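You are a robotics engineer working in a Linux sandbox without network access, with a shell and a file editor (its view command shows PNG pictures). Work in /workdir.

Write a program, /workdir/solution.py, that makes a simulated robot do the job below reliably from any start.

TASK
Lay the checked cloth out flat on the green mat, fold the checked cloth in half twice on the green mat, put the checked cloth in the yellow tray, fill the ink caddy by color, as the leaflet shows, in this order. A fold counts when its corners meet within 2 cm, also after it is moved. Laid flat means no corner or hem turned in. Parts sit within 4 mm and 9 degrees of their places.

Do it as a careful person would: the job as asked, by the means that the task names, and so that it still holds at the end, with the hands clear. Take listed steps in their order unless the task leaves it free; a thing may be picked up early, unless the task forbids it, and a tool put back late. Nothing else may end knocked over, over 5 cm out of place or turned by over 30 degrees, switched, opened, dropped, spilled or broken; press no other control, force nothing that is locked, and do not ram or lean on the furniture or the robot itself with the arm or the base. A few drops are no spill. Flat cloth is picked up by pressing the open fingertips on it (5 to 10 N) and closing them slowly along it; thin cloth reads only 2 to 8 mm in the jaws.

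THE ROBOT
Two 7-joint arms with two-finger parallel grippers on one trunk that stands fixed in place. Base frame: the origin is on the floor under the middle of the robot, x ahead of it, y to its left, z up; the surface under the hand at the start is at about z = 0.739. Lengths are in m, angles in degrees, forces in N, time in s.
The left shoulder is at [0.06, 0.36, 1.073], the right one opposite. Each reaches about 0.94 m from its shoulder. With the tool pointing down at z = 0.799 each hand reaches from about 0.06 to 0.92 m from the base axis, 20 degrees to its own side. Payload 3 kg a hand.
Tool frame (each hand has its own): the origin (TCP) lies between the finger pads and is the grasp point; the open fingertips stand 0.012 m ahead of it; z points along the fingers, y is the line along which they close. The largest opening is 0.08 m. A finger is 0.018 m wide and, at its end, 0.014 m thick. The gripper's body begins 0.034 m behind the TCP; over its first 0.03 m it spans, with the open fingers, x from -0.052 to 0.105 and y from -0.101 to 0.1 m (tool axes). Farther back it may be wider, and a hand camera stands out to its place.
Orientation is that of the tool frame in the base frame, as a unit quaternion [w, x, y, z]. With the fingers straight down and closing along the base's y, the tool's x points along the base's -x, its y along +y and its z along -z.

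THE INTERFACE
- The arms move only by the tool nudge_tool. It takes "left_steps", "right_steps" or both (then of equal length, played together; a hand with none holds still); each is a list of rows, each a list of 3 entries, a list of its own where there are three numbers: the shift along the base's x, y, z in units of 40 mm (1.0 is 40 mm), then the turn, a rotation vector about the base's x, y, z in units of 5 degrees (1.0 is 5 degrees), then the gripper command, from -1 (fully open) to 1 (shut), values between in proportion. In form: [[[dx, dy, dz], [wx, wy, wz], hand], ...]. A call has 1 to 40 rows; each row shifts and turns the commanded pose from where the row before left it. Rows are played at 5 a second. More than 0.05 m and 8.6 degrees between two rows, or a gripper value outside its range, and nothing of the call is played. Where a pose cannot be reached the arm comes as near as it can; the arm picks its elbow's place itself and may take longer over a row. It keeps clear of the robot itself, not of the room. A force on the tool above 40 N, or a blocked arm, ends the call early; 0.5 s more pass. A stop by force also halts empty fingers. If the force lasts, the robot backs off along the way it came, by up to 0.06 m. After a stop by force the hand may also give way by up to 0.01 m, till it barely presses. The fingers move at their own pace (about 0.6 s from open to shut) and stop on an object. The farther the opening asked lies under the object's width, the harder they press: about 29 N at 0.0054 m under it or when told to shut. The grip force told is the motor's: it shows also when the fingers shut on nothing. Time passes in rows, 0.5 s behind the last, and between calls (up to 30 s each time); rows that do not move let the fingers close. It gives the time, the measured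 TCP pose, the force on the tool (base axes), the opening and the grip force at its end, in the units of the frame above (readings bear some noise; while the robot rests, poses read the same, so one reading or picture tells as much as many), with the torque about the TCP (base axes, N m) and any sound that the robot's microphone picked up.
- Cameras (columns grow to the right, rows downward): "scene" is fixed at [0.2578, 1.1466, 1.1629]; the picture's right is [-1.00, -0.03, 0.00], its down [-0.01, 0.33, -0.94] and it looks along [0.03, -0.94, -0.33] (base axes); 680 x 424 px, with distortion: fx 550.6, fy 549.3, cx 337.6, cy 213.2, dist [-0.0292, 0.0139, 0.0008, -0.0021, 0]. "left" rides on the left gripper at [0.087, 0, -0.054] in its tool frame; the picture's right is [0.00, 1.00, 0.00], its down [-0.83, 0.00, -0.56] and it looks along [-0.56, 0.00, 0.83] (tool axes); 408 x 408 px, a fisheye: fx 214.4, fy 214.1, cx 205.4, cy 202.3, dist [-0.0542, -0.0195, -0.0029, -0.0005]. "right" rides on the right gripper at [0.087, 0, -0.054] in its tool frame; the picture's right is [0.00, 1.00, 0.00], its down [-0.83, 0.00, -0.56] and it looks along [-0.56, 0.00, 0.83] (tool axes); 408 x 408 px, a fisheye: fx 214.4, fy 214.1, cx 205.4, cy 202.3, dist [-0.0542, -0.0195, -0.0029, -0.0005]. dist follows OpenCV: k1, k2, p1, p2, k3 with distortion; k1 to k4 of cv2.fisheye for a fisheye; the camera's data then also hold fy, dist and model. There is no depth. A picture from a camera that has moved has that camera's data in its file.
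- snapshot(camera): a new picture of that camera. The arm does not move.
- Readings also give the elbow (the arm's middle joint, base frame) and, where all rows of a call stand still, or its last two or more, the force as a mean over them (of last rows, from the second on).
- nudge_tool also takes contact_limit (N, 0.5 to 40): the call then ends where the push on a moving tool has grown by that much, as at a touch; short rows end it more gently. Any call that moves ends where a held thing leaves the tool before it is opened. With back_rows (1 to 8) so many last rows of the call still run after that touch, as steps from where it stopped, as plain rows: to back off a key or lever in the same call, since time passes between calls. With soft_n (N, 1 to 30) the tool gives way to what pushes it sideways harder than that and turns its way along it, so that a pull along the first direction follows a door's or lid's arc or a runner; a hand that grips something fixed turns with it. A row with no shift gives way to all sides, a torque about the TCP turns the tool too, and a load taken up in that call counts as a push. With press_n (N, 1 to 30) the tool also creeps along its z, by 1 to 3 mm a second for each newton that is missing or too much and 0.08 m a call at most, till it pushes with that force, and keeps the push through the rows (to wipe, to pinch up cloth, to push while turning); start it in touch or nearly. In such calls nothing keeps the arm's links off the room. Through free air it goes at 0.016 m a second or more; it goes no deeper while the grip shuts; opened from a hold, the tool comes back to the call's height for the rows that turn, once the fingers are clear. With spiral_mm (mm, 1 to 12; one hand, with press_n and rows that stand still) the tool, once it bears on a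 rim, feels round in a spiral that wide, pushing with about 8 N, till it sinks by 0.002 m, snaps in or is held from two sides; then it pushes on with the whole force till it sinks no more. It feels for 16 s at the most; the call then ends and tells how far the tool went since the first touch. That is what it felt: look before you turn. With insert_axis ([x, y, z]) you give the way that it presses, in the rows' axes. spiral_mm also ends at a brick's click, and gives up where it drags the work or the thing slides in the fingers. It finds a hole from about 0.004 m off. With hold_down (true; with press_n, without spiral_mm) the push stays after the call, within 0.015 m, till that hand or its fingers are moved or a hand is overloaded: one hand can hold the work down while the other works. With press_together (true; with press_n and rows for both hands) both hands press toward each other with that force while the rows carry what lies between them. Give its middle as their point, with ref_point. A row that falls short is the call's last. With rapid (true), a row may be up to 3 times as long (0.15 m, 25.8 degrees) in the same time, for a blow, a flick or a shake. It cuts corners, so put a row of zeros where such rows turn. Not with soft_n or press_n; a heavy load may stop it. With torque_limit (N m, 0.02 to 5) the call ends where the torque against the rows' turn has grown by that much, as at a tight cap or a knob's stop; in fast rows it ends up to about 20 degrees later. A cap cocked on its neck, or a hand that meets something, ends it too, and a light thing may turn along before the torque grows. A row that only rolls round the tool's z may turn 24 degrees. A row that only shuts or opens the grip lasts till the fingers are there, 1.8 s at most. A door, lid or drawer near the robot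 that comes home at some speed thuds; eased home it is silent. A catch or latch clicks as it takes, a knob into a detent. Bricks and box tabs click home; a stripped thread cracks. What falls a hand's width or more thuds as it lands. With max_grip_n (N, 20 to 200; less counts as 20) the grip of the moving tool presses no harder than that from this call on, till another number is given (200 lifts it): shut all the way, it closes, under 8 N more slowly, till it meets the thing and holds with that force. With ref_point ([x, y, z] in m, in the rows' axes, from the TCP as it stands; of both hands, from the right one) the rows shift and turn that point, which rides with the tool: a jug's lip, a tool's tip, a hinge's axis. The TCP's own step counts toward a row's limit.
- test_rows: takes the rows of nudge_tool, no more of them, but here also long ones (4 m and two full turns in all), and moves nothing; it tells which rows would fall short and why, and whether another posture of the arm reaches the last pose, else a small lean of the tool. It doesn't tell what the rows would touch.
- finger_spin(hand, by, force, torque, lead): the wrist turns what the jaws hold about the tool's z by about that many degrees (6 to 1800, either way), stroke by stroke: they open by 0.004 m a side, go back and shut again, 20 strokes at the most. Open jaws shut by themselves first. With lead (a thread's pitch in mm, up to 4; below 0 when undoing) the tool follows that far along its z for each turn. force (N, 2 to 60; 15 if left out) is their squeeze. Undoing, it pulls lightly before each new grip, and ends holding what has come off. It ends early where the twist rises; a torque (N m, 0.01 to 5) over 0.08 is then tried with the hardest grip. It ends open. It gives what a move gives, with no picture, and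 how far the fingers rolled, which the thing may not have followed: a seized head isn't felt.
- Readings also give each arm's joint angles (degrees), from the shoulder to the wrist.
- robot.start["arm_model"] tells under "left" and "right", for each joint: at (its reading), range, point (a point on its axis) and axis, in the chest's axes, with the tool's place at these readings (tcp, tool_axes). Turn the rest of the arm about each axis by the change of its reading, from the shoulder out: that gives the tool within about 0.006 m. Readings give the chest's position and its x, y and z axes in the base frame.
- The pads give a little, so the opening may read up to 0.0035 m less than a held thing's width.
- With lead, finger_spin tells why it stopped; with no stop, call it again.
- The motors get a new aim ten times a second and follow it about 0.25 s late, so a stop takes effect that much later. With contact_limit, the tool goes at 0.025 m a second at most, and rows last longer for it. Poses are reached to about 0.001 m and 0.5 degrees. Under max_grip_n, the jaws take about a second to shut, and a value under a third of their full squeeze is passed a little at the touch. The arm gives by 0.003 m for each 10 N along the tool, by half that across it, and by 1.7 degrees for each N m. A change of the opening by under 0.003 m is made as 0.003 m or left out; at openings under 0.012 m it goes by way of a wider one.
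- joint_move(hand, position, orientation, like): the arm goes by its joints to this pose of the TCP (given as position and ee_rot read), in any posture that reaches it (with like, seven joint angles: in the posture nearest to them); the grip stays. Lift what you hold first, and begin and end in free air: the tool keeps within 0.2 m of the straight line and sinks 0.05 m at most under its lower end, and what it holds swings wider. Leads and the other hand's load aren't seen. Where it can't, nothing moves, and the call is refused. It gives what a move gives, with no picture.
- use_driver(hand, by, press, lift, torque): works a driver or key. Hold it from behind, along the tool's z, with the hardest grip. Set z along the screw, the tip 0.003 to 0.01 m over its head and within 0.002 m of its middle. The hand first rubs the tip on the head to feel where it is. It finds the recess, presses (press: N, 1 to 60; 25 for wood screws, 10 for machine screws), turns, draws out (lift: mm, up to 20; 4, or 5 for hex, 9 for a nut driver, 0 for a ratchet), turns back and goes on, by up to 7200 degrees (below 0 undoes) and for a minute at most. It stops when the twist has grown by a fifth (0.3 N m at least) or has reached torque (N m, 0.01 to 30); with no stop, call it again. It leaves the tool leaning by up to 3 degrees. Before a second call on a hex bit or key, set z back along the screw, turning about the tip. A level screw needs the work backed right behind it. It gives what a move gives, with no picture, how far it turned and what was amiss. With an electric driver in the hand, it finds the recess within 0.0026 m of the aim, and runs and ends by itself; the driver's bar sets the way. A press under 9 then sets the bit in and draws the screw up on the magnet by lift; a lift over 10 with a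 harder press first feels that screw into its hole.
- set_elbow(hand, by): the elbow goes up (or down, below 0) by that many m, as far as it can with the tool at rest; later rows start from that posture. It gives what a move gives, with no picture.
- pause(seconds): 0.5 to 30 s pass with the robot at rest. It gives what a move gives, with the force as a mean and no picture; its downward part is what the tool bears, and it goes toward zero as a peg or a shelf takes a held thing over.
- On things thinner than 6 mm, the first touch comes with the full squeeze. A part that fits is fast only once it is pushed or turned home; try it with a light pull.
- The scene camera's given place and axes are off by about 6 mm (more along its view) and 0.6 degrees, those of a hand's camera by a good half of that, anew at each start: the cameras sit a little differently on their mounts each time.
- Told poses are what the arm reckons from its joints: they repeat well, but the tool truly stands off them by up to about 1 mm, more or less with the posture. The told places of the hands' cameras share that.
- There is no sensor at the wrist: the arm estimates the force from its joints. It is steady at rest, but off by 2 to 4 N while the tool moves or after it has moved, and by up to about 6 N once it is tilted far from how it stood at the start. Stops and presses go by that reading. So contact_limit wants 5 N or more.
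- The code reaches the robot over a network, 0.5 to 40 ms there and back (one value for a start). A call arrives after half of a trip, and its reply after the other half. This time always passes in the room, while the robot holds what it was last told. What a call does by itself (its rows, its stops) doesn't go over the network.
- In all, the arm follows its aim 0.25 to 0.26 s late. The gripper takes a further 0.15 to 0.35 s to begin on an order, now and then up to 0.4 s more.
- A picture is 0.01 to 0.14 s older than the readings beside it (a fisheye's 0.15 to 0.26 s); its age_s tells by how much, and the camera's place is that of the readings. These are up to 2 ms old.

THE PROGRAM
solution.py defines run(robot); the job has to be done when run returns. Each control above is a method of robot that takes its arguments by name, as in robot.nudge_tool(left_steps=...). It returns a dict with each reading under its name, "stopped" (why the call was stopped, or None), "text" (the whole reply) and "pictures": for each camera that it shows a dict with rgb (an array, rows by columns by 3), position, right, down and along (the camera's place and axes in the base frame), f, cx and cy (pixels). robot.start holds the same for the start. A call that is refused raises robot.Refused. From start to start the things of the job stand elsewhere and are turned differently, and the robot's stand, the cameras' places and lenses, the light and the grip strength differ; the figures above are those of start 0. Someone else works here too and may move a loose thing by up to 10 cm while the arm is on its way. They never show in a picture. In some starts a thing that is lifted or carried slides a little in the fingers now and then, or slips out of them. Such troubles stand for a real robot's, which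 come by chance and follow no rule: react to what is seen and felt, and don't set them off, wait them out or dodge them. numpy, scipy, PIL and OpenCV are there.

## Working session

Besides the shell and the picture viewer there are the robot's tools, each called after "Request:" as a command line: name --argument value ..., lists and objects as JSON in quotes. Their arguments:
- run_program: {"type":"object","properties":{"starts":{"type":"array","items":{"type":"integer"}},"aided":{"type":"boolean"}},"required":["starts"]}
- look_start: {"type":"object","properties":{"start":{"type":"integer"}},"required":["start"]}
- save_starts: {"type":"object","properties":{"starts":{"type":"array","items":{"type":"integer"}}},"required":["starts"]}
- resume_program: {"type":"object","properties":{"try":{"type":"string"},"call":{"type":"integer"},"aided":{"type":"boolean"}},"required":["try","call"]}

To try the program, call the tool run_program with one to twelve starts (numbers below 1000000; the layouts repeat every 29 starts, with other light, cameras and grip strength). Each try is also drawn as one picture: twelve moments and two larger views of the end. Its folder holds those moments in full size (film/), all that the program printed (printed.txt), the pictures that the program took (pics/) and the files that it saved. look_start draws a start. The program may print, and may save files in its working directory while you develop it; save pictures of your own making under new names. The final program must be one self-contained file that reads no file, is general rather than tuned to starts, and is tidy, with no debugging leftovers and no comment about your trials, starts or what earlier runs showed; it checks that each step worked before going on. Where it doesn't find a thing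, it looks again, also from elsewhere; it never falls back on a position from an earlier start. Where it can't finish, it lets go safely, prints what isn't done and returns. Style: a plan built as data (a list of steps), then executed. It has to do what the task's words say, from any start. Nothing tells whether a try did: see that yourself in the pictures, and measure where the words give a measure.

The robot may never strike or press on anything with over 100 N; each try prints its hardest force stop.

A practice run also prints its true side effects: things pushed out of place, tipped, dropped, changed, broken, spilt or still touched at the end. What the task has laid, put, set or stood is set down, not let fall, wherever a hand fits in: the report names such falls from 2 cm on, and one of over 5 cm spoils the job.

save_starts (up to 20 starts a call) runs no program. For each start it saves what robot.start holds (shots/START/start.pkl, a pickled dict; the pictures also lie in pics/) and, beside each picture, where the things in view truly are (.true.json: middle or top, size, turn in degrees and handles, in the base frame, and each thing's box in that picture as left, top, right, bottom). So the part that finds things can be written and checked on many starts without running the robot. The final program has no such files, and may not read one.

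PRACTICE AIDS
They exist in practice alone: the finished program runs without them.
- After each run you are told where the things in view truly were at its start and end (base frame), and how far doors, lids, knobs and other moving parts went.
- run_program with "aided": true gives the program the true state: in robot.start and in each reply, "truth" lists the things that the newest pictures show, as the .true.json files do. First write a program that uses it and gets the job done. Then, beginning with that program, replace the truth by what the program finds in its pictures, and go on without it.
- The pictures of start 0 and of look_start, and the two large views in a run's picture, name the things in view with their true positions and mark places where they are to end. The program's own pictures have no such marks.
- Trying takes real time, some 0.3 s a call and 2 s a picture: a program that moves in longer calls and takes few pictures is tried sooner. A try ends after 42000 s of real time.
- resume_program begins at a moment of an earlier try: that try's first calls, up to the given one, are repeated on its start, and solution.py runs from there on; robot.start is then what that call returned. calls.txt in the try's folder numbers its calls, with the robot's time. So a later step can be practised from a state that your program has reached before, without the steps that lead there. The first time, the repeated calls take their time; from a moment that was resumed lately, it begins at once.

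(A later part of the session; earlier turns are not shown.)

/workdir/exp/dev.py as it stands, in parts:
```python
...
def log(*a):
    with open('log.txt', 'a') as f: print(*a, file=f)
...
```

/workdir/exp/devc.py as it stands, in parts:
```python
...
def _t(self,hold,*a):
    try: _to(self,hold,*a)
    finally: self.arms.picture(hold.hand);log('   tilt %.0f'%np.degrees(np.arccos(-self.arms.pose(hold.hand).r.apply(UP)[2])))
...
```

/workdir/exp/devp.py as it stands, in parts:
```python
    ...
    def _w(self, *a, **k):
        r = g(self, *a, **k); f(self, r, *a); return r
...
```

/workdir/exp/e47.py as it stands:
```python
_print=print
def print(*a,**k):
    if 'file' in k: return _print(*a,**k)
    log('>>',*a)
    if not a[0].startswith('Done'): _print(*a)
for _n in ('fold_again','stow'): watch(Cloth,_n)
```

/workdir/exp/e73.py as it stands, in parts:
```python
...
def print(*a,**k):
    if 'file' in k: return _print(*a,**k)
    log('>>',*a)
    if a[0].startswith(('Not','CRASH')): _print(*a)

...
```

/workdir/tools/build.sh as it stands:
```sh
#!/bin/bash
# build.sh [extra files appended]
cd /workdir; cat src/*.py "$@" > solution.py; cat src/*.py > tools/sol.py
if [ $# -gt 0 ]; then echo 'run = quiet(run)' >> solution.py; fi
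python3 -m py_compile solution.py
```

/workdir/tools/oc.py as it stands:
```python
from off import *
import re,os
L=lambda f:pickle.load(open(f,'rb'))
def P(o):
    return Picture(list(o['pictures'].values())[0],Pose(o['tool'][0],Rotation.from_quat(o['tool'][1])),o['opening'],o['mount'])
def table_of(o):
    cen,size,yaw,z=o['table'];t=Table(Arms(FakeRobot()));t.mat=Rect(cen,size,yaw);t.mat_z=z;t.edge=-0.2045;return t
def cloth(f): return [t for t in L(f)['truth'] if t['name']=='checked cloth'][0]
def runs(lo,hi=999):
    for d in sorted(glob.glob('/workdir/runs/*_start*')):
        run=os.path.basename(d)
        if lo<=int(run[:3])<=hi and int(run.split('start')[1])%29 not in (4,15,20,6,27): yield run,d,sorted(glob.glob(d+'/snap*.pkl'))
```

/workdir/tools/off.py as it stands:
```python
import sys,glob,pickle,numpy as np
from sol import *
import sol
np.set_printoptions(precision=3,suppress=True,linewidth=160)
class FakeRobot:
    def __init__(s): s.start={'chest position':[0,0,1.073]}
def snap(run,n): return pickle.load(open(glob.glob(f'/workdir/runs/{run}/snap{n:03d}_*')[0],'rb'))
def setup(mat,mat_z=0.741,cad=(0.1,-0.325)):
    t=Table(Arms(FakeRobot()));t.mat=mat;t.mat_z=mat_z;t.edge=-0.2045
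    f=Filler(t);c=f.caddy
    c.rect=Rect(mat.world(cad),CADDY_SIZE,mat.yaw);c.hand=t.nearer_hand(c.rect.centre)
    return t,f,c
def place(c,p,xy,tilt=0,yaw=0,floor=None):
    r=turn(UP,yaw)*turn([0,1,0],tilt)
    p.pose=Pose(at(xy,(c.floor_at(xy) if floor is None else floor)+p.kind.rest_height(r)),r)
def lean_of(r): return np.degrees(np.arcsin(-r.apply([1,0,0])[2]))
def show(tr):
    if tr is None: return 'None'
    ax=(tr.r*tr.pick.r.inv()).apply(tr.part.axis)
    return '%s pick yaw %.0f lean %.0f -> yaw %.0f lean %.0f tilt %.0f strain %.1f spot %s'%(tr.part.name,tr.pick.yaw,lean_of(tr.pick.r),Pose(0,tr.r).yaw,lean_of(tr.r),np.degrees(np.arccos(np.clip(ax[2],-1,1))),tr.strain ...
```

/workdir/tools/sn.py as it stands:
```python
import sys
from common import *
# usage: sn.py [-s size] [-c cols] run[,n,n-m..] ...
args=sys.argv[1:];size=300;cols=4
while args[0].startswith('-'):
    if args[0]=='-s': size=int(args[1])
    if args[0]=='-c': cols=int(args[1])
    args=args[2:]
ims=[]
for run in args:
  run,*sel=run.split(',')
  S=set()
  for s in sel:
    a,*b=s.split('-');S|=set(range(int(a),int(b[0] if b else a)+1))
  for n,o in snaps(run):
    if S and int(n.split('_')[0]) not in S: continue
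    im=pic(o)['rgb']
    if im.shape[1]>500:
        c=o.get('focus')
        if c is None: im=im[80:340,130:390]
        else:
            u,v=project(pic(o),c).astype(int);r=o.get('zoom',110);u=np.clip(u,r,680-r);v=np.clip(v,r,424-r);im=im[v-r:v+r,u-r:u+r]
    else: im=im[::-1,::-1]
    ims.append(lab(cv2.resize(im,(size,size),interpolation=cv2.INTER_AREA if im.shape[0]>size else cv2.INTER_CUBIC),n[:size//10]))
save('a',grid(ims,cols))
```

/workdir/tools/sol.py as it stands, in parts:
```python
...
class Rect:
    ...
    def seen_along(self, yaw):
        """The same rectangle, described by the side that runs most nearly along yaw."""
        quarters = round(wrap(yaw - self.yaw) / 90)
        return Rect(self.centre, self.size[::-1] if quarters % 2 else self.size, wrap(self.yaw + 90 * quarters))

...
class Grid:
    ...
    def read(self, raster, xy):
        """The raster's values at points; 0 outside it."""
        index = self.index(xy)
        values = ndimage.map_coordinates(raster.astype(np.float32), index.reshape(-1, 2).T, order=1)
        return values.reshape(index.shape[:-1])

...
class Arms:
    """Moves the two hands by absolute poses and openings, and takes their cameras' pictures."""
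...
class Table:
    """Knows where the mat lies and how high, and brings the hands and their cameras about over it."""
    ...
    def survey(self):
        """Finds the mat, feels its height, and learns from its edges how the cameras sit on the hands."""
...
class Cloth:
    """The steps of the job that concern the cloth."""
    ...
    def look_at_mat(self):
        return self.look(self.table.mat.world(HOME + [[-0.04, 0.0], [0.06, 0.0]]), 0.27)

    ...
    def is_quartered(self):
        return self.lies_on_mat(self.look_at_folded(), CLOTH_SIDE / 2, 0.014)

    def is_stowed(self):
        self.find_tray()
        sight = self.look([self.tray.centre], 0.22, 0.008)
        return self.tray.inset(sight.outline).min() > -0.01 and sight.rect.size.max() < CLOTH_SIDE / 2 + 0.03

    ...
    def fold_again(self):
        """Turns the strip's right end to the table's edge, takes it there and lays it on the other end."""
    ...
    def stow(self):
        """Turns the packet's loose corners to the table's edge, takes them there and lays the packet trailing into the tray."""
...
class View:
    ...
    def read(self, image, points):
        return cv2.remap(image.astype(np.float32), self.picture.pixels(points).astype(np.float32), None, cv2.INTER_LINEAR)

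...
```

Request:
run_program --starts '[260,261,262,263,264,266,268,269,270,271,272,285]' --aided true

```text
start 260: the program ran to its end; ended at 230 s after 142 calls; force stops 0; side effects: ink cloth is still touched; picture: runs/132_start260/film.png
truly, at the start (base frame, m): checked cloth middle [0.561, 0.33, 0.733], its own corners [[0.45, 0.495, 0.686], [0.463, 0.194, 0.663], [0.694, 0.171, 0.742], [0.709, 0.473, 0.74]], 86% lying open; green mat top [0.681, -0.002, 0.741], turned -89.0 degrees; yellow tray top [0.885, 0.338, 0.743], turned -117.0 degrees; pink ink cube middle [0.545, -0.325, 0.75], turned 58.0 degrees; pink dauber middle [0.663, -0.229, 0.765], turned 109.0 degrees; pink ink refill middle [0.644, -0.383, 0.769], turned -14.0 degrees; yellow ink cube middle [0.53, -0.384, 0.75], turned -159.0 degrees; yellow dauber middle [0.637, -0.281, 0.765], turned -81.0 degrees; yellow ink refill middle [0.645, -0.325, 0.769], turned -84.0 degrees; blue ink cube middle [0.546, -0.264, 0.75], turned -85.0 degrees; blue dauber middle [0.602, -0.33, 0.765], turned -84.0 degrees; blue ink refill middle [0.671, -0.447, 0.769], turned 120.0 degrees; oak ink caddy middle [0.785, -0.325, 0.75], turned -89.0 degrees; yellow tray middle [0.885, 0.338, 0.753], turned -117.0 degrees
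truly, at the end (base frame, m): checked cloth middle [0.599, 0.028, 0.746], its own corners [[0.756, -0.045, 0.742], [0.457, -0.046, 0.762], [0.457, -0.043, 0.77], [0.752, -0.033, 0.744]], 51% lying open; green mat top [0.681, -0.002, 0.741], turned -89.0 degrees; yellow tray top [0.885, 0.338, 0.743], turned -117.0 degrees; pink ink cube middle [0.545, -0.325, 0.75], turned 58.0 degrees; pink dauber middle [0.663, -0.229, 0.765], turned 109.0 degrees; pink ink refill middle [0.644, -0.383, 0.769], turned -14.0 degrees; yellow ink cube middle [0.53, -0.384, 0.75], turned -159.0 degrees; yellow dauber middle [0.637, -0.281, 0.765], turned -81.0 degrees; yellow ink refill middle [0.645, -0.325, 0.769], turned -84.0 degrees; blue ink cube middle [0.546, -0.264, 0.75], turned -85.0 degrees; blue dauber middle [0.602, -0.33, 0.765], turned -84.0 degrees; blue ink refill middle [0.671, -0.447, 0.769], turned 120.0 degrees
CRASH TypeError("unsupported operand type(s) for -: 'float' and 'NoneType'") [('execute', 2186), ('attempt', 2178), ('_w', 2276), ('fold_again', 1288)]

start 261: the program ran to its end; ended at 228 s after 138 calls; force stops 0; side effects: ink cloth is still touched; picture: runs/132_start261/film.png
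truly, at the start (base frame, m): checked cloth middle [0.328, 0.424, 0.734], its own corners [[0.221, 0.569, 0.667], [0.217, 0.268, 0.691], [0.48, 0.283, 0.742], [0.459, 0.585, 0.74]], 89% lying open; green mat top [0.433, 0.11, 0.741], turned -91.0 degrees; yellow tray top [0.581, 0.479, 0.743], turned -79.0 degrees; pink ink cube middle [0.265, -0.217, 0.75], turned -97.0 degrees; pink dauber middle [0.362, -0.264, 0.765], turned -29.0 degrees; pink ink refill middle [0.402, -0.15, 0.769], turned -87.0 degrees; yellow ink cube middle [0.3, -0.275, 0.75], turned 171.0 degrees; yellow dauber middle [0.316, -0.115, 0.765], turned -15.0 degrees; yellow ink refill middle [0.414, -0.245, 0.769], turned -78.0 degrees; blue ink cube middle [0.259, -0.155, 0.75], turned 32.0 degrees; blue dauber middle [0.318, -0.182, 0.765], turned -92.0 degrees; blue ink refill middle [0.356, -0.317, 0.769], turned -41.0 degrees; oak ink caddy middle [0.526, -0.216, 0.75], turned -91.0 degrees; yellow tray middle [0.581, 0.479, 0.753], turned -79.0 degrees; ink caddy leaflet middle [0.772, -0.036, 0.872], turned -104.0 degrees
truly, at the end (base frame, m): checked cloth middle [0.356, 0.115, 0.744], its own corners [[0.509, 0.04, 0.742], [0.209, 0.049, 0.752], [0.213, 0.044, 0.752], [0.506, 0.047, 0.744]], 51% lying open; green mat top [0.433, 0.11, 0.741], turned -91.0 degrees; yellow tray top [0.581, 0.479, 0.743], turned -79.0 degrees; pink ink cube middle [0.265, -0.217, 0.75], turned -97.0 degrees; pink dauber middle [0.362, -0.264, 0.765], turned -29.0 degrees; pink ink refill middle [0.402, -0.15, 0.769], turned -87.0 degrees; yellow ink cube middle [0.3, -0.275, 0.75], turned 171.0 degrees; yellow dauber middle [0.316, -0.115, 0.765], turned -15.0 degrees; yellow ink refill middle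 [0.414, -0.245, 0.769], turned -78.0 degrees; blue ink cube middle [0.259, -0.155, 0.75], turned 32.0 degrees; blue dauber middle [0.318, -0.182, 0.765], turned -92.0 degrees; blue ink refill middle [0.356, -0.317, 0.769], turned -41.0 degrees; folded blue baby t-shirt middle [0.438, 0.704, 0.768]; folded blue baby t-shirt middle [0.432, 0.698, 0.749]; yellow tray middle [0.581, 0.479, 0.753], turned -79.0 degrees; oak ink caddy middle [0.526, -0.216, 0.75], turned -91.0 degrees
CRASH TypeError("unsupported operand type(s) for -: 'float' and 'NoneType'") [('execute', 2186), ('attempt', 2178), ('_w', 2276), ('fold_again', 1288)]

start 262: the program ran to its end; ended at 195 s after 125 calls; force stops 0; side effects: ink cloth is still touched; picture: runs/132_start262/film.png
truly, at the start (base frame, m): checked cloth middle [0.368, 0.483, 0.728], its own corners [[0.255, 0.632, 0.669], [0.271, 0.331, 0.674], [0.52, 0.344, 0.736], [0.498, 0.645, 0.734]], 88% lying open; green mat top [0.493, 0.154, 0.735], turned -87.0 degrees; yellow tray top [0.636, 0.489, 0.737], turned -98.0 degrees; pink ink cube middle [0.346, -0.169, 0.744], turned 147.0 degrees; pink dauber middle [0.404, -0.158, 0.759], turned 121.0 degrees; pink ink refill middle [0.467, -0.12, 0.763], turned -83.0 degrees; yellow ink cube middle [0.329, -0.251, 0.744], turned -7.0 degrees; yellow dauber middle [0.39, -0.102, 0.759], turned -155.0 degrees; yellow ink refill middle [0.459, -0.168, 0.763], turned -171.0 degrees; blue ink cube middle [0.455, -0.219, 0.744], turned 49.0 degrees; blue dauber middle [0.397, -0.262, 0.759], turned -72.0 degrees; blue ink refill middle [0.464, -0.279, 0.763], turned -136.0 degrees; oak ink caddy middle [0.605, -0.166, 0.744], turned -87.0 degrees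; ink caddy leaflet middle [0.83, 0.009, 0.866], turned -85.0 degrees; yellow tray middle [0.636, 0.489, 0.747], turned -98.0 degrees
truly, at the end (base frame, m): checked cloth middle [0.415, 0.066, 0.738], its own corners [[0.573, 0.0, 0.736], [0.272, -0.01, 0.747], [0.275, -0.014, 0.75], [0.568, 0.008, 0.738]], 51% lying open; green mat top [0.493, 0.154, 0.735], turned -87.0 degrees; yellow tray top [0.636, 0.489, 0.737], turned -98.0 degrees; pink ink cube middle [0.346, -0.169, 0.744], turned 147.0 degrees; pink dauber middle [0.404, -0.158, 0.759], turned 121.0 degrees; pink ink refill middle [0.467, -0.12, 0.763], turned -83.0 degrees; yellow ink cube middle [0.329, -0.251, 0.744], turned -7.0 degrees; yellow dauber middle [0.39, -0.102, 0.759], turned -155.0 degrees; yellow ink refill middle [0.459, -0.168, 0.763], turned -171.0 degrees; blue ink cube middle [0.455, -0.219, 0.744], turned 49.0 degrees; blue dauber middle [0.397, -0.262, 0.759], turned -72.0 degrees; blue ink refill middle [0.464, -0.279, 0.763], turned -136.0 degrees; oak ink caddy middle [0.605, -0.166, 0.744], turned -87.0 degrees; blue album page middle [0.667, -0.559, 0.738], turned -88.0 degrees
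CRASH TypeError("unsupported operand type(s) for -: 'float' and 'NoneType'") [('execute', 2186), ('attempt', 2178), ('_w', 2276), ('fold_again', 1288)]

start 263: the program ran to its end; ended at 213 s after 129 calls; force stops 0; side effects: ink cloth is still touched; picture: runs/132_start263/film.png
truly, at the start (base frame, m): checked cloth middle [0.51, 0.307, 0.736], its own corners [[0.386, 0.465, 0.695], [0.42, 0.168, 0.667], [0.654, 0.159, 0.744], [0.639, 0.458, 0.761]], 86% lying open; green mat top [0.653, 0.005, 0.743], turned -84.0 degrees; yellow tray top [0.749, 0.385, 0.745], turned -82.0 degrees; pink ink cube middle [0.603, -0.451, 0.751], turned 2.0 degrees; pink dauber middle [0.613, -0.398, 0.767], turned -86.0 degrees; pink ink refill middle [0.542, -0.25, 0.771], turned 33.0 degrees; yellow ink cube middle [0.527, -0.401, 0.751], turned -85.0 degrees; yellow dauber middle [0.556, -0.332, 0.767], turned 116.0 degrees; yellow ink refill middle [0.657, -0.344, 0.771], turned 4.0 degrees; blue ink cube middle [0.61, -0.257, 0.751], turned 98.0 degrees; blue dauber middle [0.659, -0.257, 0.767], turned -86.0 degrees; blue ink refill middle [0.683, -0.408, 0.771], turned -60.0 degrees; oak ink caddy middle [0.786, -0.307, 0.752], turned -84.0 degrees; yellow tray middle [0.749, 0.385, 0.755], turned -82.0 degrees; folded blue baby t-shirt middle [0.584, 0.595, 0.769]
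truly, at the end (base frame, m): checked cloth middle [0.563, 0.086, 0.747], its own corners [[0.725, 0.026, 0.744], [0.426, 0.0, 0.76], [0.426, 0.001, 0.763], [0.721, 0.037, 0.746]], 51% lying open; green mat top [0.653, 0.005, 0.743], turned -84.0 degrees; yellow tray top [0.749, 0.385, 0.745], turned -82.0 degrees; pink ink cube middle [0.603, -0.451, 0.751], turned 2.0 degrees; pink dauber middle [0.613, -0.398, 0.767], turned -86.0 degrees; pink ink refill middle [0.542, -0.25, 0.771], turned 33.0 degrees; yellow ink cube middle [0.527, -0.401, 0.751], turned -85.0 degrees; yellow dauber middle [0.556, -0.332, 0.767], turned 116.0 degrees; yellow ink refill middle [0.657, -0.344, 0.771], turned 4.0 degrees; blue ink cube middle [0.61, -0.257, 0.751], turned 98.0 degrees; blue dauber middle [0.659, -0.257, 0.767], turned -86.0 degrees; blue ink refill middle [0.683, -0.408, 0.771], turned -60.0 degrees; yellow tray middle [0.749, 0.385, 0.755], turned -82.0 degrees
CRASH TypeError("unsupported operand type(s) for -: 'float' and 'NoneType'") [('execute', 2186), ('attempt', 2178), ('_w', 2276), ('fold_again', 1288)]

start 264: the program ran to its end; ended at 221 s after 137 calls; force stops 0; side effects: ink cloth is still touched; picture: runs/132_start264/film.png
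truly, at the start (base frame, m): checked cloth middle [0.618, 0.273, 0.731], its own corners [[0.529, 0.449, 0.682], [0.5, 0.151, 0.663], [0.731, 0.099, 0.741], [0.784, 0.397, 0.738]], 86% lying open; green mat top [0.689, -0.094, 0.739], turned -97.0 degrees; yellow tray top [0.88, 0.222, 0.741], turned -109.0 degrees; pink ink cube middle [0.485, -0.4, 0.747], turned -158.0 degrees; pink dauber middle [0.611, -0.484, 0.763], turned 113.0 degrees; pink ink refill middle [0.617, -0.405, 0.767], turned 163.0 degrees; yellow ink cube middle [0.472, -0.463, 0.747], turned 125.0 degrees; yellow dauber middle [0.621, -0.361, 0.763], turned 176.0 degrees; yellow ink refill middle [0.545, -0.464, 0.767], turned 87.0 degrees; blue ink cube middle [0.533, -0.348, 0.747], turned -96.0 degrees; blue dauber middle [0.569, -0.409, 0.763], turned -173.0 degrees; blue ink refill middle [0.641, -0.309, 0.767], turned 3.0 degrees; oak ink caddy middle [0.749, -0.428, 0.748], turned -97.0 degrees; yellow tray middle [0.88, 0.222, 0.751], turned -109.0 degrees; folded blue baby t-shirt middle [0.753, 0.497, 0.766]; folded blue baby t-shirt middle [0.747, 0.491, 0.746]
truly, at the end (base frame, m): checked cloth middle [0.603, -0.114, 0.743], its own corners [[0.748, -0.207, 0.74], [0.451, -0.168, 0.759], [0.452, -0.165, 0.766], [0.746, -0.197, 0.742]], 51% lying open; green mat top [0.689, -0.094, 0.739], turned -97.0 degrees; pink ink cube middle [0.485, -0.4, 0.747], turned -158.0 degrees; yellow ink cube middle [0.472, -0.463, 0.747], turned 125.0 degrees; yellow dauber middle [0.621, -0.361, 0.763], turned 176.0 degrees; yellow ink refill middle [0.545, -0.464, 0.767], turned 87.0 degrees; blue dauber middle [0.569, -0.409, 0.763], turned -173.0 degrees; blue ink refill middle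 [0.641, -0.309, 0.767], turned 3.0 degrees; oak ink caddy middle [0.749, -0.428, 0.748], turned -97.0 degrees; folded blue baby t-shirt middle [0.753, 0.497, 0.766]
CRASH TypeError("unsupported operand type(s) for -: 'float' and 'NoneType'") [('execute', 2186), ('attempt', 2178), ('_w', 2276), ('fold_again', 1288)]

start 266: the program ran to its end; ended at 220 s after 131 calls; force stops 0; side effects: ink cloth is still touched; picture: runs/132_start266/film.png
truly, at the start (base frame, m): checked cloth middle [0.365, 0.325, 0.732], its own corners [[0.281, 0.491, 0.668], [0.256, 0.192, 0.665], [0.488, 0.16, 0.743], [0.519, 0.461, 0.741]], 83% lying open; green mat top [0.449, -0.013, 0.742], turned -96.0 degrees; yellow tray top [0.659, 0.288, 0.744], turned -105.0 degrees; pink ink cube middle [0.335, -0.282, 0.75], turned 35.0 degrees; pink dauber middle [0.379, -0.371, 0.766], turned 0.0 degrees; pink ink refill middle [0.405, -0.255, 0.77], turned 51.0 degrees; yellow ink cube middle [0.23, -0.397, 0.75], turned 109.0 degrees; yellow dauber middle [0.276, -0.313, 0.766], turned -92.0 degrees; yellow ink refill middle [0.304, -0.402, 0.77], turned 77.0 degrees; blue ink cube middle [0.276, -0.242, 0.75], turned -88.0 degrees; blue dauber middle [0.33, -0.348, 0.766], turned 88.0 degrees; blue ink refill middle [0.223, -0.264, 0.77], turned -114.0 degrees; ink caddy leaflet middle [0.771, -0.235, 0.873], turned -90.0 degrees; yellow tray middle [0.659, 0.288, 0.754], turned -105.0 degrees; oak ink caddy middle [0.512, -0.346, 0.751], turned -96.0 degrees
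truly, at the end (base frame, m): checked cloth middle [0.366, -0.001, 0.746], its own corners [[0.512, -0.092, 0.743], [0.216, -0.054, 0.762], [0.217, -0.055, 0.764], [0.509, -0.084, 0.745]], 51% lying open; green mat top [0.449, -0.013, 0.742], turned -96.0 degrees; yellow tray top [0.659, 0.288, 0.744], turned -105.0 degrees; pink dauber middle [0.379, -0.371, 0.766], turned 0.0 degrees; pink ink refill middle [0.405, -0.255, 0.77], turned 51.0 degrees; yellow ink refill middle [0.304, -0.402, 0.77], turned 77.0 degrees; blue dauber middle [0.33, -0.348, 0.766], turned 88.0 degrees; folded blue baby t-shirt middle [0.505, 0.579, 0.769]; folded blue baby t-shirt middle [0.499, 0.573, 0.749]; yellow tray middle [0.659, 0.288, 0.754], turned -105.0 degrees; oak ink caddy middle [0.512, -0.346, 0.751], turned -96.0 degrees
CRASH TypeError("unsupported operand type(s) for -: 'float' and 'NoneType'") [('execute', 2186), ('attempt', 2178), ('_w', 2276), ('fold_again', 1288)]

start 268: the program ran to its end; ended at 222 s after 139 calls; force stops 0; side effects: ink cloth is still touched; picture: runs/132_start268/film.png
truly, at the start (base frame, m): checked cloth middle [0.627, 0.322, 0.735], its own corners [[0.534, 0.498, 0.689], [0.515, 0.198, 0.665], [0.743, 0.151, 0.744], [0.79, 0.45, 0.742]], 86% lying open; green mat top [0.715, -0.021, 0.743], turned -94.0 degrees; yellow tray top [0.883, 0.296, 0.745], turned -95.0 degrees; pink ink cube middle [0.62, -0.446, 0.752], turned -3.0 degrees; pink dauber middle [0.556, -0.293, 0.767], turned -155.0 degrees; pink ink refill middle [0.558, -0.361, 0.771], turned -154.0 degrees; yellow ink cube middle [0.538, -0.417, 0.752], turned -50.0 degrees; yellow dauber middle [0.646, -0.24, 0.767], turned 27.0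 degrees; yellow ink refill middle [0.625, -0.372, 0.771], turned -96.0 degrees; blue ink cube middle [0.67, -0.396, 0.752], turned -172.0 degrees; blue dauber middle [0.661, -0.32, 0.767], turned 61.0 degrees; blue ink refill middle [0.673, -0.448, 0.771], turned -91.0 degrees; oak ink caddy middle [0.787, -0.352, 0.752], turned -94.0 degrees
truly, at the end (base frame, m): checked cloth middle [0.627, -0.074, 0.748], its own corners [[0.776, -0.16, 0.744], [0.477, -0.133, 0.762], [0.477, -0.135, 0.764], [0.774, -0.152, 0.746]], 51% lying open; green mat top [0.715, -0.021, 0.743], turned -94.0 degrees; yellow tray top [0.883, 0.296, 0.745], turned -95.0 degrees; yellow dauber middle [0.646, -0.24, 0.767], turned 27.0 degrees; yellow ink refill middle [0.625, -0.372, 0.771], turned -96.0 degrees; blue ink cube middle [0.67, -0.396, 0.752], turned -172.0 degrees; blue dauber middle [0.661, -0.32, 0.767], turned 61.0 degrees; blue ink refill middle [0.673, -0.448, 0.771], turned -91.0 degrees; oak ink caddy middle [0.787, -0.352, 0.752], turned -94.0 degrees
CRASH TypeError("unsupported operand type(s) for -: 'float' and 'NoneType'") [('execute', 2186), ('attempt', 2178), ('_w', 2276), ('fold_again', 1288)]

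start 269: the program ran to its end; ended at 207 s after 127 calls; force stops 0; side effects: ink cloth is still touched; picture: runs/132_start269/film.png
truly, at the start (base frame, m): checked cloth middle [0.363, 0.378, 0.737], its own corners [[0.259, 0.538, 0.681], [0.272, 0.236, 0.667], [0.502, 0.226, 0.747], [0.503, 0.529, 0.745]], 84% lying open; green mat top [0.494, 0.043, 0.746], turned -88.0 degrees; yellow tray top [0.642, 0.406, 0.748], turned -98.0 degrees; pink ink cube middle [0.347, -0.26, 0.755], turned -90.0 degrees; pink dauber middle [0.471, -0.352, 0.77], turned -20.0 degrees; pink ink refill middle [0.468, -0.221, 0.774], turned -158.0 degrees; yellow ink cube middle [0.337, -0.377, 0.755], turned -72.0 degrees; yellow dauber middle [0.403, -0.217, 0.77], turned -149.0 degrees; yellow ink refill middle [0.386, -0.36, 0.774], turned -98.0 degrees; blue ink cube middle [0.346, -0.193, 0.755], turned -11.0 degrees; blue dauber middle [0.47, -0.271, 0.77], turned -74.0 degrees; blue ink refill middle [0.56, -0.392, 0.774], turned -82.0 degrees; oak ink caddy middle [0.603, -0.278, 0.755], turned -88.0 degrees; ink caddy leaflet middle [0.85, -0.051, 0.877], turned -99.0 degrees; yellow tray middle [0.642, 0.406, 0.758], turned -98.0 degrees; folded blue baby t-shirt middle [0.467, 0.636, 0.773]
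truly, at the end (base frame, m): checked cloth middle [0.411, 0.041, 0.75], its own corners [[0.569, -0.027, 0.747], [0.268, -0.035, 0.764], [0.269, -0.035, 0.766], [0.565, -0.019, 0.749]], 51% lying open; green mat top [0.494, 0.043, 0.746], turned -88.0 degrees; yellow tray top [0.642, 0.406, 0.748], turned -98.0 degrees; pink ink cube middle [0.347, -0.26, 0.755], turned -90.0 degrees; pink dauber middle [0.471, -0.352, 0.77], turned -20.0 degrees; pink ink refill middle [0.468, -0.221, 0.774], turned -158.0 degrees; yellow ink cube middle [0.337, -0.377, 0.755], turned -72.0 degrees; yellow dauber middle [0.403, -0.217, 0.77], turned -149.0 degrees; yellow ink refill middle [0.386, -0.36, 0.774], turned -98.0 degrees; blue ink cube middle [0.346, -0.193, 0.755], turned -11.0 degrees; blue dauber middle [0.47, -0.271, 0.77], turned -74.0 degrees; blue ink refill middle [0.56, -0.392, 0.774], turned -82.0 degrees; oak ink caddy middle [0.603, -0.278, 0.755], turned -88.0 degrees
CRASH TypeError("unsupported operand type(s) for -: 'float' and 'NoneType'") [('execute', 2186), ('attempt', 2178), ('_w', 2276), ('fold_again', 1288)]

start 270: the program ran to its end; ended at 191 s after 123 calls; force stops 0; side effects: ink cloth is still touched; picture: runs/132_start270/film.png
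truly, at the start (base frame, m): checked cloth middle [0.47, 0.434, 0.748], its own corners [[0.359, 0.582, 0.684], [0.361, 0.284, 0.698], [0.622, 0.301, 0.751], [0.596, 0.592, 0.78]], 84% lying open; green mat top [0.583, 0.126, 0.75], turned -89.0 degrees; yellow tray top [0.675, 0.472, 0.752], turned -92.0 degrees; pink ink cube middle [0.425, -0.186, 0.758], turned -110.0 degrees; pink dauber middle [0.496, -0.255, 0.774], turned -93.0 degrees; pink ink refill middle [0.486, -0.195, 0.778], turned -4.0 degrees; yellow ink cube middle [0.438, -0.264, 0.758], turned 162.0 degrees; yellow dauber middle [0.559, -0.132, 0.774], turned -91.0 degrees; yellow ink refill middle [0.503, -0.094, 0.778], turned 106.0 degrees; blue ink cube middle [0.435, -0.12, 0.758], turned 167.0 degrees; blue dauber middle [0.567, -0.188, 0.774], turned 41.0 degrees; blue ink refill middle [0.551, -0.246, 0.778], turned -86.0 degrees; oak ink caddy middle [0.683, -0.198, 0.759], turned -89.0 degrees; yellow tray middle [0.675, 0.472, 0.762], turned -92.0 degrees
truly, at the end (base frame, m): checked cloth middle [0.501, 0.1, 0.753], its own corners [[0.656, 0.027, 0.751], [0.356, 0.031, 0.763], [0.356, 0.028, 0.765], [0.653, 0.033, 0.752]], 51% lying open; green mat top [0.583, 0.126, 0.75], turned -89.0 degrees; yellow tray top [0.675, 0.472, 0.752], turned -92.0 degrees; pink ink cube middle [0.425, -0.186, 0.758], turned -110.0 degrees; pink dauber middle [0.496, -0.255, 0.774], turned -93.0 degrees; pink ink refill middle [0.486, -0.195, 0.778], turned -4.0 degrees; yellow ink cube middle [0.438, -0.264, 0.758], turned 162.0 degrees; yellow dauber middle [0.559, -0.132, 0.774], turned -91.0 degrees; yellow ink refill middle [0.503, -0.094, 0.778], turned 106.0 degrees; blue ink cube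 middle [0.435, -0.12, 0.758], turned 167.0 degrees; blue dauber middle [0.567, -0.188, 0.774], turned 41.0 degrees; blue ink refill middle [0.551, -0.246, 0.778], turned -86.0 degrees; oak ink caddy middle [0.683, -0.198, 0.759], turned -89.0 degrees
CRASH TypeError("unsupported operand type(s) for -: 'float' and 'NoneType'") [('execute', 2186), ('attempt', 2178), ('_w', 2276), ('fold_again', 1288)]

start 271: the program ran to its end; ended at 192 s after 124 calls; force stops 0; side effects: ink cloth is still touched; picture: runs/132_start271/film.png
truly, at the start (base frame, m): checked cloth middle [0.359, 0.494, 0.74], its own corners [[0.254, 0.656, 0.688], [0.271, 0.356, 0.664], [0.497, 0.34, 0.751], [0.5, 0.643, 0.749]], 84% lying open; green mat top [0.503, 0.151, 0.75], turned -86.0 degrees; yellow tray top [0.648, 0.495, 0.752], turned -95.0 degrees; pink ink cube middle [0.348, -0.173, 0.758], turned 76.0 degrees; pink dauber middle [0.486, -0.238, 0.774], turned -99.0 degrees; pink ink refill middle [0.493, -0.184, 0.778], turned -78.0 degrees; yellow ink cube middle [0.368, -0.25, 0.758], turned -133.0 degrees; yellow dauber middle [0.421, -0.089, 0.774], turned 131.0 degrees; yellow ink refill middle [0.409, -0.186, 0.778], turned -143.0 degrees; blue ink cube middle [0.36, -0.088, 0.758], turned -47.0 degrees; blue dauber middle [0.486, -0.133, 0.774], turned -53.0 degrees; blue ink refill middle [0.404, -0.142, 0.778], turned -93.0 degrees; yellow tray middle [0.648, 0.495, 0.762], turned -95.0 degrees; oak ink caddy middle [0.623, -0.166, 0.759], turned -86.0 degrees
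truly, at the end (base frame, m): checked cloth middle [0.426, 0.06, 0.754], its own corners [[0.588, -0.005, 0.751], [0.287, -0.022, 0.765], [0.28, -0.01, 0.771], [0.578, -0.001, 0.753]], 51% lying open; green mat top [0.503, 0.151, 0.75], turned -86.0 degrees; yellow tray top [0.648, 0.495, 0.752], turned -95.0 degrees; pink ink cube middle [0.348, -0.173, 0.758], turned 76.0 degrees; pink dauber middle [0.486, -0.238, 0.774], turned -99.0 degrees; pink ink refill middle [0.493, -0.184, 0.778], turned -78.0 degrees; yellow ink cube middle [0.368, -0.25, 0.758], turned -133.0 degrees; yellow dauber middle [0.421, -0.089, 0.774], turned 131.0 degrees; yellow ink refill middle [0.409, -0.186, 0.778], turned -143.0 degrees; blue ink cube middle [0.36, -0.088, 0.758], turned -47.0 degrees; blue dauber middle [0.486, -0.133, 0.774], turned -53.0 degrees; blue ink refill middle [0.404, -0.142, 0.778], turned -93.0 degrees; oak ink caddy middle [0.623, -0.166, 0.759], turned -86.0 degrees
CRASH TypeError("unsupported operand type(s) for -: 'float' and 'NoneType'") [('execute', 2186), ('attempt', 2178), ('_w', 2276), ('fold_again', 1288)]

start 272: the program ran to its end; ended at 212 s after 136 calls; force stops 0; side effects: ink cloth is still touched; picture: runs/132_start272/film.png
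truly, at the start (base frame, m): checked cloth middle [0.451, 0.392, 0.727], its own corners [[0.341, 0.535, 0.66], [0.342, 0.234, 0.686], [0.607, 0.255, 0.735], [0.579, 0.556, 0.733]], 90% lying open; green mat top [0.561, 0.062, 0.734], turned -90.0 degrees; yellow tray top [0.708, 0.434, 0.736], turned -95.0 degrees; pink ink cube middle [0.409, -0.253, 0.742], turned -110.0 degrees; pink dauber middle [0.539, -0.321, 0.758], turned -89.0 degrees; pink ink refill middle [0.546, -0.223, 0.762], turned -165.0 degrees; yellow ink cube middle [0.428, -0.386, 0.742], turned -45.0 degrees; yellow dauber middle [0.524, -0.156, 0.759], turned 158.0 degrees; yellow ink refill middle [0.519, -0.278, 0.762], turned -167.0 degrees; blue ink cube middle [0.468, -0.154, 0.744], turned -49.0 degrees; blue dauber middle [0.49, -0.22, 0.758], turned -7.0 degrees; blue ink refill middle [0.426, -0.324, 0.762], turned 34.0 degrees; oak ink caddy middle [0.658, -0.263, 0.743], turned -90.0 degrees; yellow tray middle [0.708, 0.434, 0.746], turned -95.0 degrees; ink caddy leaflet middle [0.903, 0.0, 0.865], turned -94.0 degrees
truly, at the end (base frame, m): checked cloth middle [0.475, 0.066, 0.738], its own corners [[0.631, -0.007, 0.735], [0.331, -0.005, 0.753], [0.329, -0.003, 0.756], [0.627, 0.003, 0.737]], 50% lying open; green mat top [0.561, 0.062, 0.734], turned -90.0 degrees; yellow tray top [0.708, 0.434, 0.736], turned -95.0 degrees; pink ink cube middle [0.409, -0.253, 0.742], turned -110.0 degrees; pink dauber middle [0.539, -0.321, 0.758], turned -89.0 degrees; pink ink refill middle [0.546, -0.223, 0.762], turned -165.0 degrees; yellow ink cube middle [0.428, -0.386, 0.742], turned -45.0 degrees; yellow dauber middle [0.524, -0.156, 0.759], turned 158.0 degrees; yellow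 ink refill middle [0.519, -0.278, 0.762], turned -167.0 degrees; blue ink cube middle [0.468, -0.154, 0.744], turned -49.0 degrees; blue dauber middle [0.49, -0.22, 0.758], turned -7.0 degrees; blue ink refill middle [0.426, -0.324, 0.762], turned 34.0 degrees; oak ink caddy middle [0.658, -0.263, 0.743], turned -90.0 degrees
CRASH TypeError("unsupported operand type(s) for -: 'float' and 'NoneType'") [('execute', 2186), ('attempt', 2178), ('_w', 2276), ('fold_again', 1288)]

start 285: the program ran to its end; ended at 210 s after 136 calls; force stops 0; side effects: ink cloth is still touched; picture: runs/132_start285/film.png
truly, at the start (base frame, m): checked cloth middle [0.474, 0.545, 0.732], its own corners [[0.362, 0.702, 0.679], [0.363, 0.402, 0.676], [0.615, 0.395, 0.736], [0.613, 0.676, 0.775]], 86% lying open; green mat top [0.578, 0.161, 0.737], turned -90.0 degrees; yellow tray top [0.745, 0.515, 0.739], turned -67.0 degrees; pink ink cube middle [0.438, -0.167, 0.745], turned 47.0 degrees; pink dauber middle [0.504, -0.212, 0.761], turned -37.0 degrees; pink ink refill middle [0.557, -0.242, 0.765], turned -138.0 degrees; yellow ink cube middle [0.428, -0.227, 0.745], turned -90.0 degrees; yellow dauber middle [0.471, -0.086, 0.761], turned -54.0 degrees; yellow ink refill middle [0.442, -0.27, 0.765], turned -177.0 degrees; blue ink cube middle [0.412, -0.095, 0.745], turned 92.0 degrees; blue dauber middle [0.528, -0.151, 0.761], turned 28.0 degrees; blue ink refill middle [0.49, -0.262, 0.765], turned 158.0 degrees; oak ink caddy middle [0.673, -0.164, 0.746], turned -90.0 degrees
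truly, at the end (base frame, m): checked cloth middle [0.495, 0.108, 0.74], its own corners [[0.653, 0.037, 0.738], [0.35, 0.037, 0.744], [0.348, 0.034, 0.747], [0.646, 0.044, 0.739]], 51% lying open; green mat top [0.578, 0.161, 0.737], turned -90.0 degrees; yellow tray top [0.745, 0.515, 0.739], turned -67.0 degrees; pink ink cube middle [0.438, -0.167, 0.745], turned 47.0 degrees; pink dauber middle [0.504, -0.212, 0.761], turned -37.0 degrees; pink ink refill middle [0.557, -0.242, 0.765], turned -138.0 degrees; yellow ink cube middle [0.428, -0.227, 0.745], turned -90.0 degrees; yellow dauber middle [0.471, -0.086, 0.761], turned -54.0 degrees; yellow ink refill middle [0.442, -0.27, 0.765], turned -177.0 degrees; blue ink cube middle [0.412, -0.095, 0.745], turned 92.0 degrees; blue dauber middle [0.528, -0.151, 0.761], turned 28.0 degrees; blue ink refill middle [0.49, -0.262, 0.765], turned 158.0 degrees; oak ink caddy middle [0.673, -0.164, 0.746], turned -90.0 degrees
CRASH TypeError("unsupported operand type(s) for -: 'float' and 'NoneType'") [('execute', 2186), ('attempt', 2178), ('_w', 2276), ('fold_again', 1288)]
```

```bash
cd /workdir && sed -i 's/try: _to(self,hold,\*a)/try: return _to(self,hold,*a)/' exp/devc.py && cd tools && python pin.py 132 | sed 's/side//g;s/mid//g;s/lean//g;s/len//g;s/moved/m/g;s/res/r/g;s/_start/_/' | tr -s ' '; cd ..; grep -h "!!\|Trouble" runs/132*/log.txt | cut -c1-150; cat > exp/e76.py <<'E'
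def run(robot):
    table=Table(Arms(robot));table.survey();cl=Cloth(table)
    cl.folded=cl.look_at_mat().rect.seen_along(table.mat.yaw+90)
    cl.fold_again();log(cl.is_quartered());cl.stow();log(cl.is_stowed())
E
grep " pat " runs/132_start261/log.txt; tools/build.sh exp/dev.py exp/devc.py exp/e47.py exp/e76.py
```

```text
132_260 | 69 8 10 304 m 19 17 r 8 1 | 62 5 10 303 m 24 14 r -4 -2
132_261 | 69 9 10 304 m 25 21 r 7 3 | 63 4 10 304 m 23 18 r -5 -6
132_262 | 69 8 10 303 m 22 19 r 9 4 | 63 5 10 303 m 22 18 r -6 -6
132_263 | 69 9 10 304 m 18 20 r 8 2 | 62 7 10 299 m 25 11 r -4 -2
132_264 | 71 9 22 304 m 19 19 r 8 2 | 63 5 10 301 m 22 16 r -2 -2
132_266 | 68 8 10 304 m 18 17 r 8 3 | 64 4 10 302 m 21 13 r -3 -1
132_268 | 69 8 22 304 m 19 19 r 7 2 | 64 3 10 302 m 20 17 r -3 -3
132_269 | 69 7 10 304 m 17 21 r 8 3 | 63 6 10 301 m 23 14 r -2 -1
132_270 | 68 7 10 304 m 21 21 r 7 3 | 61 3 10 301 m 22 16 r -5 0
132_271 | 69 7 10 303 m 18 13 r 3 11 | 64 5 10 302 m 25 30 r 15 9
132_272 | 70 9 10 304 m 19 20 r 9 1 | 62 4 10 303 m 21 16 r -5 -3
132_285 | 68 9 10 303 m 24 21 r 7 7 | 65 3 10 299 m 22 15 r -3 2
162 c98 #26 pat HALF [[7,4,-2],[-4,-6,-2]] top 9 0.52
```

```bash
cd /workdir && grep -v survey runs/132_start271/log.txt | cut -c1-120 | head -20; for r in 132_start271 132_start262 132_start285 100_start7 100_start8; do grep "fold_once._w.pinch" runs/$r/moves.txt | sed -E 's/array//g; s/.*press_n//; s/\(.left.*\(.right./R/' | cut -c1-300; grep -B1 "fold_once._w.pinch" runs/$r/moves.txt | cut -d' ' -f1 | paste -sd' '; done; cd tools;  python sn.py -s 400 -c 4 132_start271,21-25 126_start256,27 132_start262,24-25
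```

```text
>> Done: find the mat and the table's edge
   sight [12] at [-82,343] size [208,297] yaw -3.6 area 0.68 gaps [1,2,13,5]
62 c40 #13 slide 11.9 sides [302, 301, 299, 303] top 4 1.0
   sight [14] at [-51,15] size [271,300] yaw 3.0 area 0.90 gaps [7,11,1,3]
   sight [15, 16] at [-51,15] size [270,300] yaw 3.4 area 0.90 gaps [6,13,1,6]
83 c56 #17 slide 11.6 sides [303, 302, 302, 302] top 4 1.0
   sight [18, 19] at [8,27] size [301,300] yaw -0.9 area 1.01 gaps [5,5,0,2]
>> Done: lay the cloth out flat on the mat
   sight [20, 21] at [8,27] size [302,302] yaw -1.2 area 1.01 gaps [6,4,1,1]
   sight [22] at [8,43] size [301,264] yaw -0.6 area 0.82 gaps [3,5,52,56]
   sight [23] at [10,22] size [302,283] yaw -1.7 area 0.84 gaps [59,52,1,3]
121 c80 #24 pinch 2.2 2.2 sides [272, 302, 247, 302] top 43 0.88
133 c86 #25 let_go HALF [[4,11,-2],[16,8,0]] top 23 0.53
151 c93 #26 pat HALF [[5,11,-2],[16,8,0]] top 13 0.54
   sight [27, 28] at [15,27] size [150,301] yaw -1.5 area 0.50 gaps [1,3,2,7]
>> Done: fold the cloth in half
   hold left -90 0 -0.09 -34
   sight [29, 30] at [15,27] size [150,301] yaw -1.5 area 0.50 gaps [1,4,2,6]
173 c109 #31 slide HALF [[10,-4,-2],[7,-15,2]] top 14 0.52
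   sight [32] at [-56,-84] size [260,152] yaw -0.2 area 0.44 gaps [2,7,7,0]
': 8} R, 26, ([0.5145, 0.0917, 0.7648]), ([0.5153, 0.093 , 0.7649]), '0.2', 0.0035, 0.9, [1.3, -0.3, 0.8], [31.6, 42.5, 12.4, 109.1, -0.9, 22.8, -51.5]) ['stopped in row 23 (right hand): the held thing left the tool; the commanded pose is now the measured one']
': 8} R, 6, ([0.5153, 0.093 , 0.7649]), ([0.5159, 0.0941, 0.7647]), '0.3', 0.0022, 20.8, [1.7, 0.2, 6.5], [31.4, 42.7, 12.6, 108.9, -0.9, 22.7, -51.6]) []
107.4 116.9 119.5
': 8} R, 26, ([0.5036, 0.0971, 0.7503]), ([0.5036, 0.0981, 0.7501]), '0.3', 0.0022, 25.9, [-0.1, 0.3, 6.9], [29.9, 44.5, 14.8, 109.5, -7.1, 20.9, -44.8]) []
112.4 123.1
': 8} R, 26, ([0.5855, 0.104 , 0.752 ]), ([0.5853, 0.1051, 0.7518]), '0.5', 0.0021, 38.9, [-0.8, -0.5, 9.1], [32.1, 51.4, 9.6, 93.3, 0.2, 28.8, -50.4]) []
127.0 136.9
': 8} R, 26, ([ 0.7062, -0.0789,  0.7586]), ([ 0.707 , -0.0775,  0.7585]), '0.3', 0.0042, 0.2, [0.6, 1.2, 1.4], [15.2, 51.7, 8.3, 90.2, 4.6, 34.2, -67.8]) ['stopped in row 23 (left hand): the held thing left the tool; the commanded pose is now the measured one']
': 8} R, 6, ([ 0.707 , -0.0775,  0.7585]), ([ 0.7079, -0.077 ,  0.7584]), '0.3', 0.0021, 33.9, [0.2, -0.6, 1.9], [15.1, 51.8, 8.5, 90.0, 4.4, 33.9, -68.1]) ['stopped in row 4 (right hand): the held thing left the tool; the commanded pose is now the measured one']
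': 8} R, 4, ([ 0.7079, -0.077 ,  0.7584]), ([ 0.7082, -0.0769,  0.7583]), '0.4', 0.0021, 33.9, [-0.8, -1.3, 7.6], [15.2, 52.0, 8.4, 89.9, 4.4, 33.9, -68.0]) []
130.4 138.7 140.9 142.2
': 8} R, 26, ([ 0.4949, -0.0154,  0.761 ]), ([ 0.4954, -0.0139,  0.7612]), '0.2', 0.0025, 4.0, [0.2, -0.8, -0.4], [23.8, 34.0, 13.0, 127.4, 3.4, 13.6, -59.7]) ['stopped in row 24 (right hand): the held thing left the tool; the commanded pose is now the measured one']
': 8} R, 4, ([ 0.4954, -0.0139,  0.7612]), ([ 0.4962, -0.0133,  0.7608]), '0.4', 0.0022, 41.8, [-1.0, -1.6, 9.1], [23.8, 34.2, 13.0, 127.3, 3.3, 13.4, -59.7]) []
112.9 120.8 122.5
```

View /workdir/v/a.png

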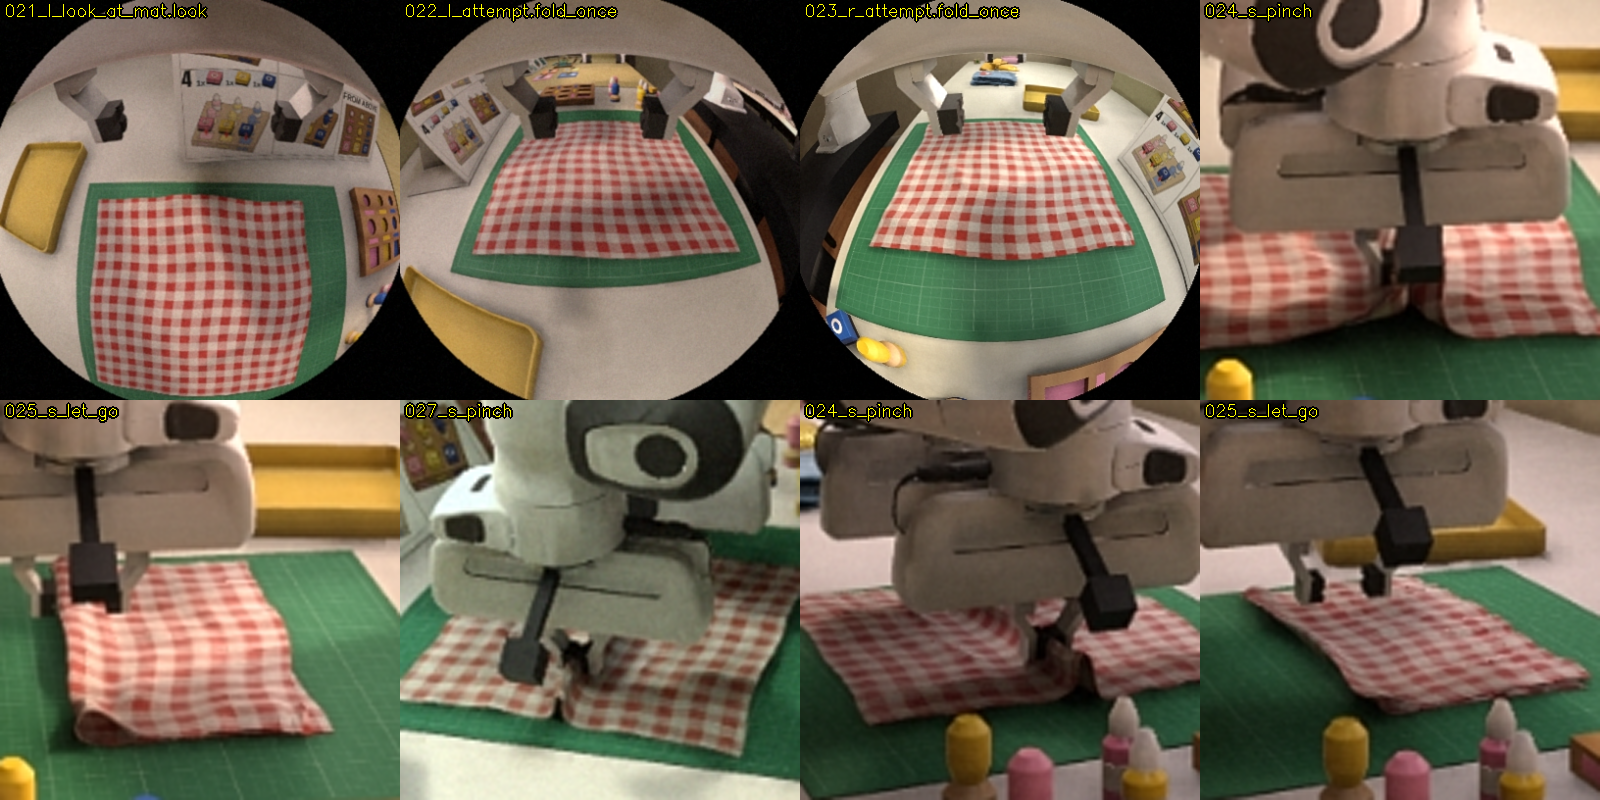

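```bash
cd /workdir/tools && cat > pin3.py <<'E'
from oc import *
from collections import Counter
C=Counter();tops=Counter()
for run,d,fs in runs(81):
    try:
        M=[l for l in open(d+'/moves.txt') if 'fold_once._w.pinch' in l];m=re.search(r'pinch (\S+) (\S+) sides \[(\d+), \d+, (\d+), \d+\] top (\d+)',open(d+'/log.txt').read())
        l,r,top=map(int,m.groups()[2:])
    except Exception: continue
    if not M: continue
    st=''.join(re.search(r'row (\d+) \((.)',x).expand(r'\2\1 ') for x in M if 'stopped' in x)
    if min(l,r)<255: print(run,l,r,top,st,m.groups()[:2])
    else: C[st]+=1;tops[top]+=1
print(C);print(sorted(tops.items()))
E
python pin3.py
```

```text
100_start12 260 251 29  ('2.0', '7.0')
100_start7 271 248 32 l23 r4  ('2.1', '2.1')
100_start8 273 248 39 r24  ('2.2', '2.2')
117_start24 268 250 44  ('2.2', '2.2')
126_start256 265 248 26  ('2.2', '2.2')
132_start271 272 247 43 r23  ('2.2', '2.2')
Counter({'': 106, 'l23 ': 6, 'l24 ': 4, 'r24 ': 3, 'r23 ': 1, 'l3 ': 1})
[(23, 2), (26, 7), (27, 6), (28, 6), (29, 11), (30, 5), (31, 6), (32, 11), (33, 12), (34, 9), (35, 18), (36, 21), (37, 6), (38, 1)]
```

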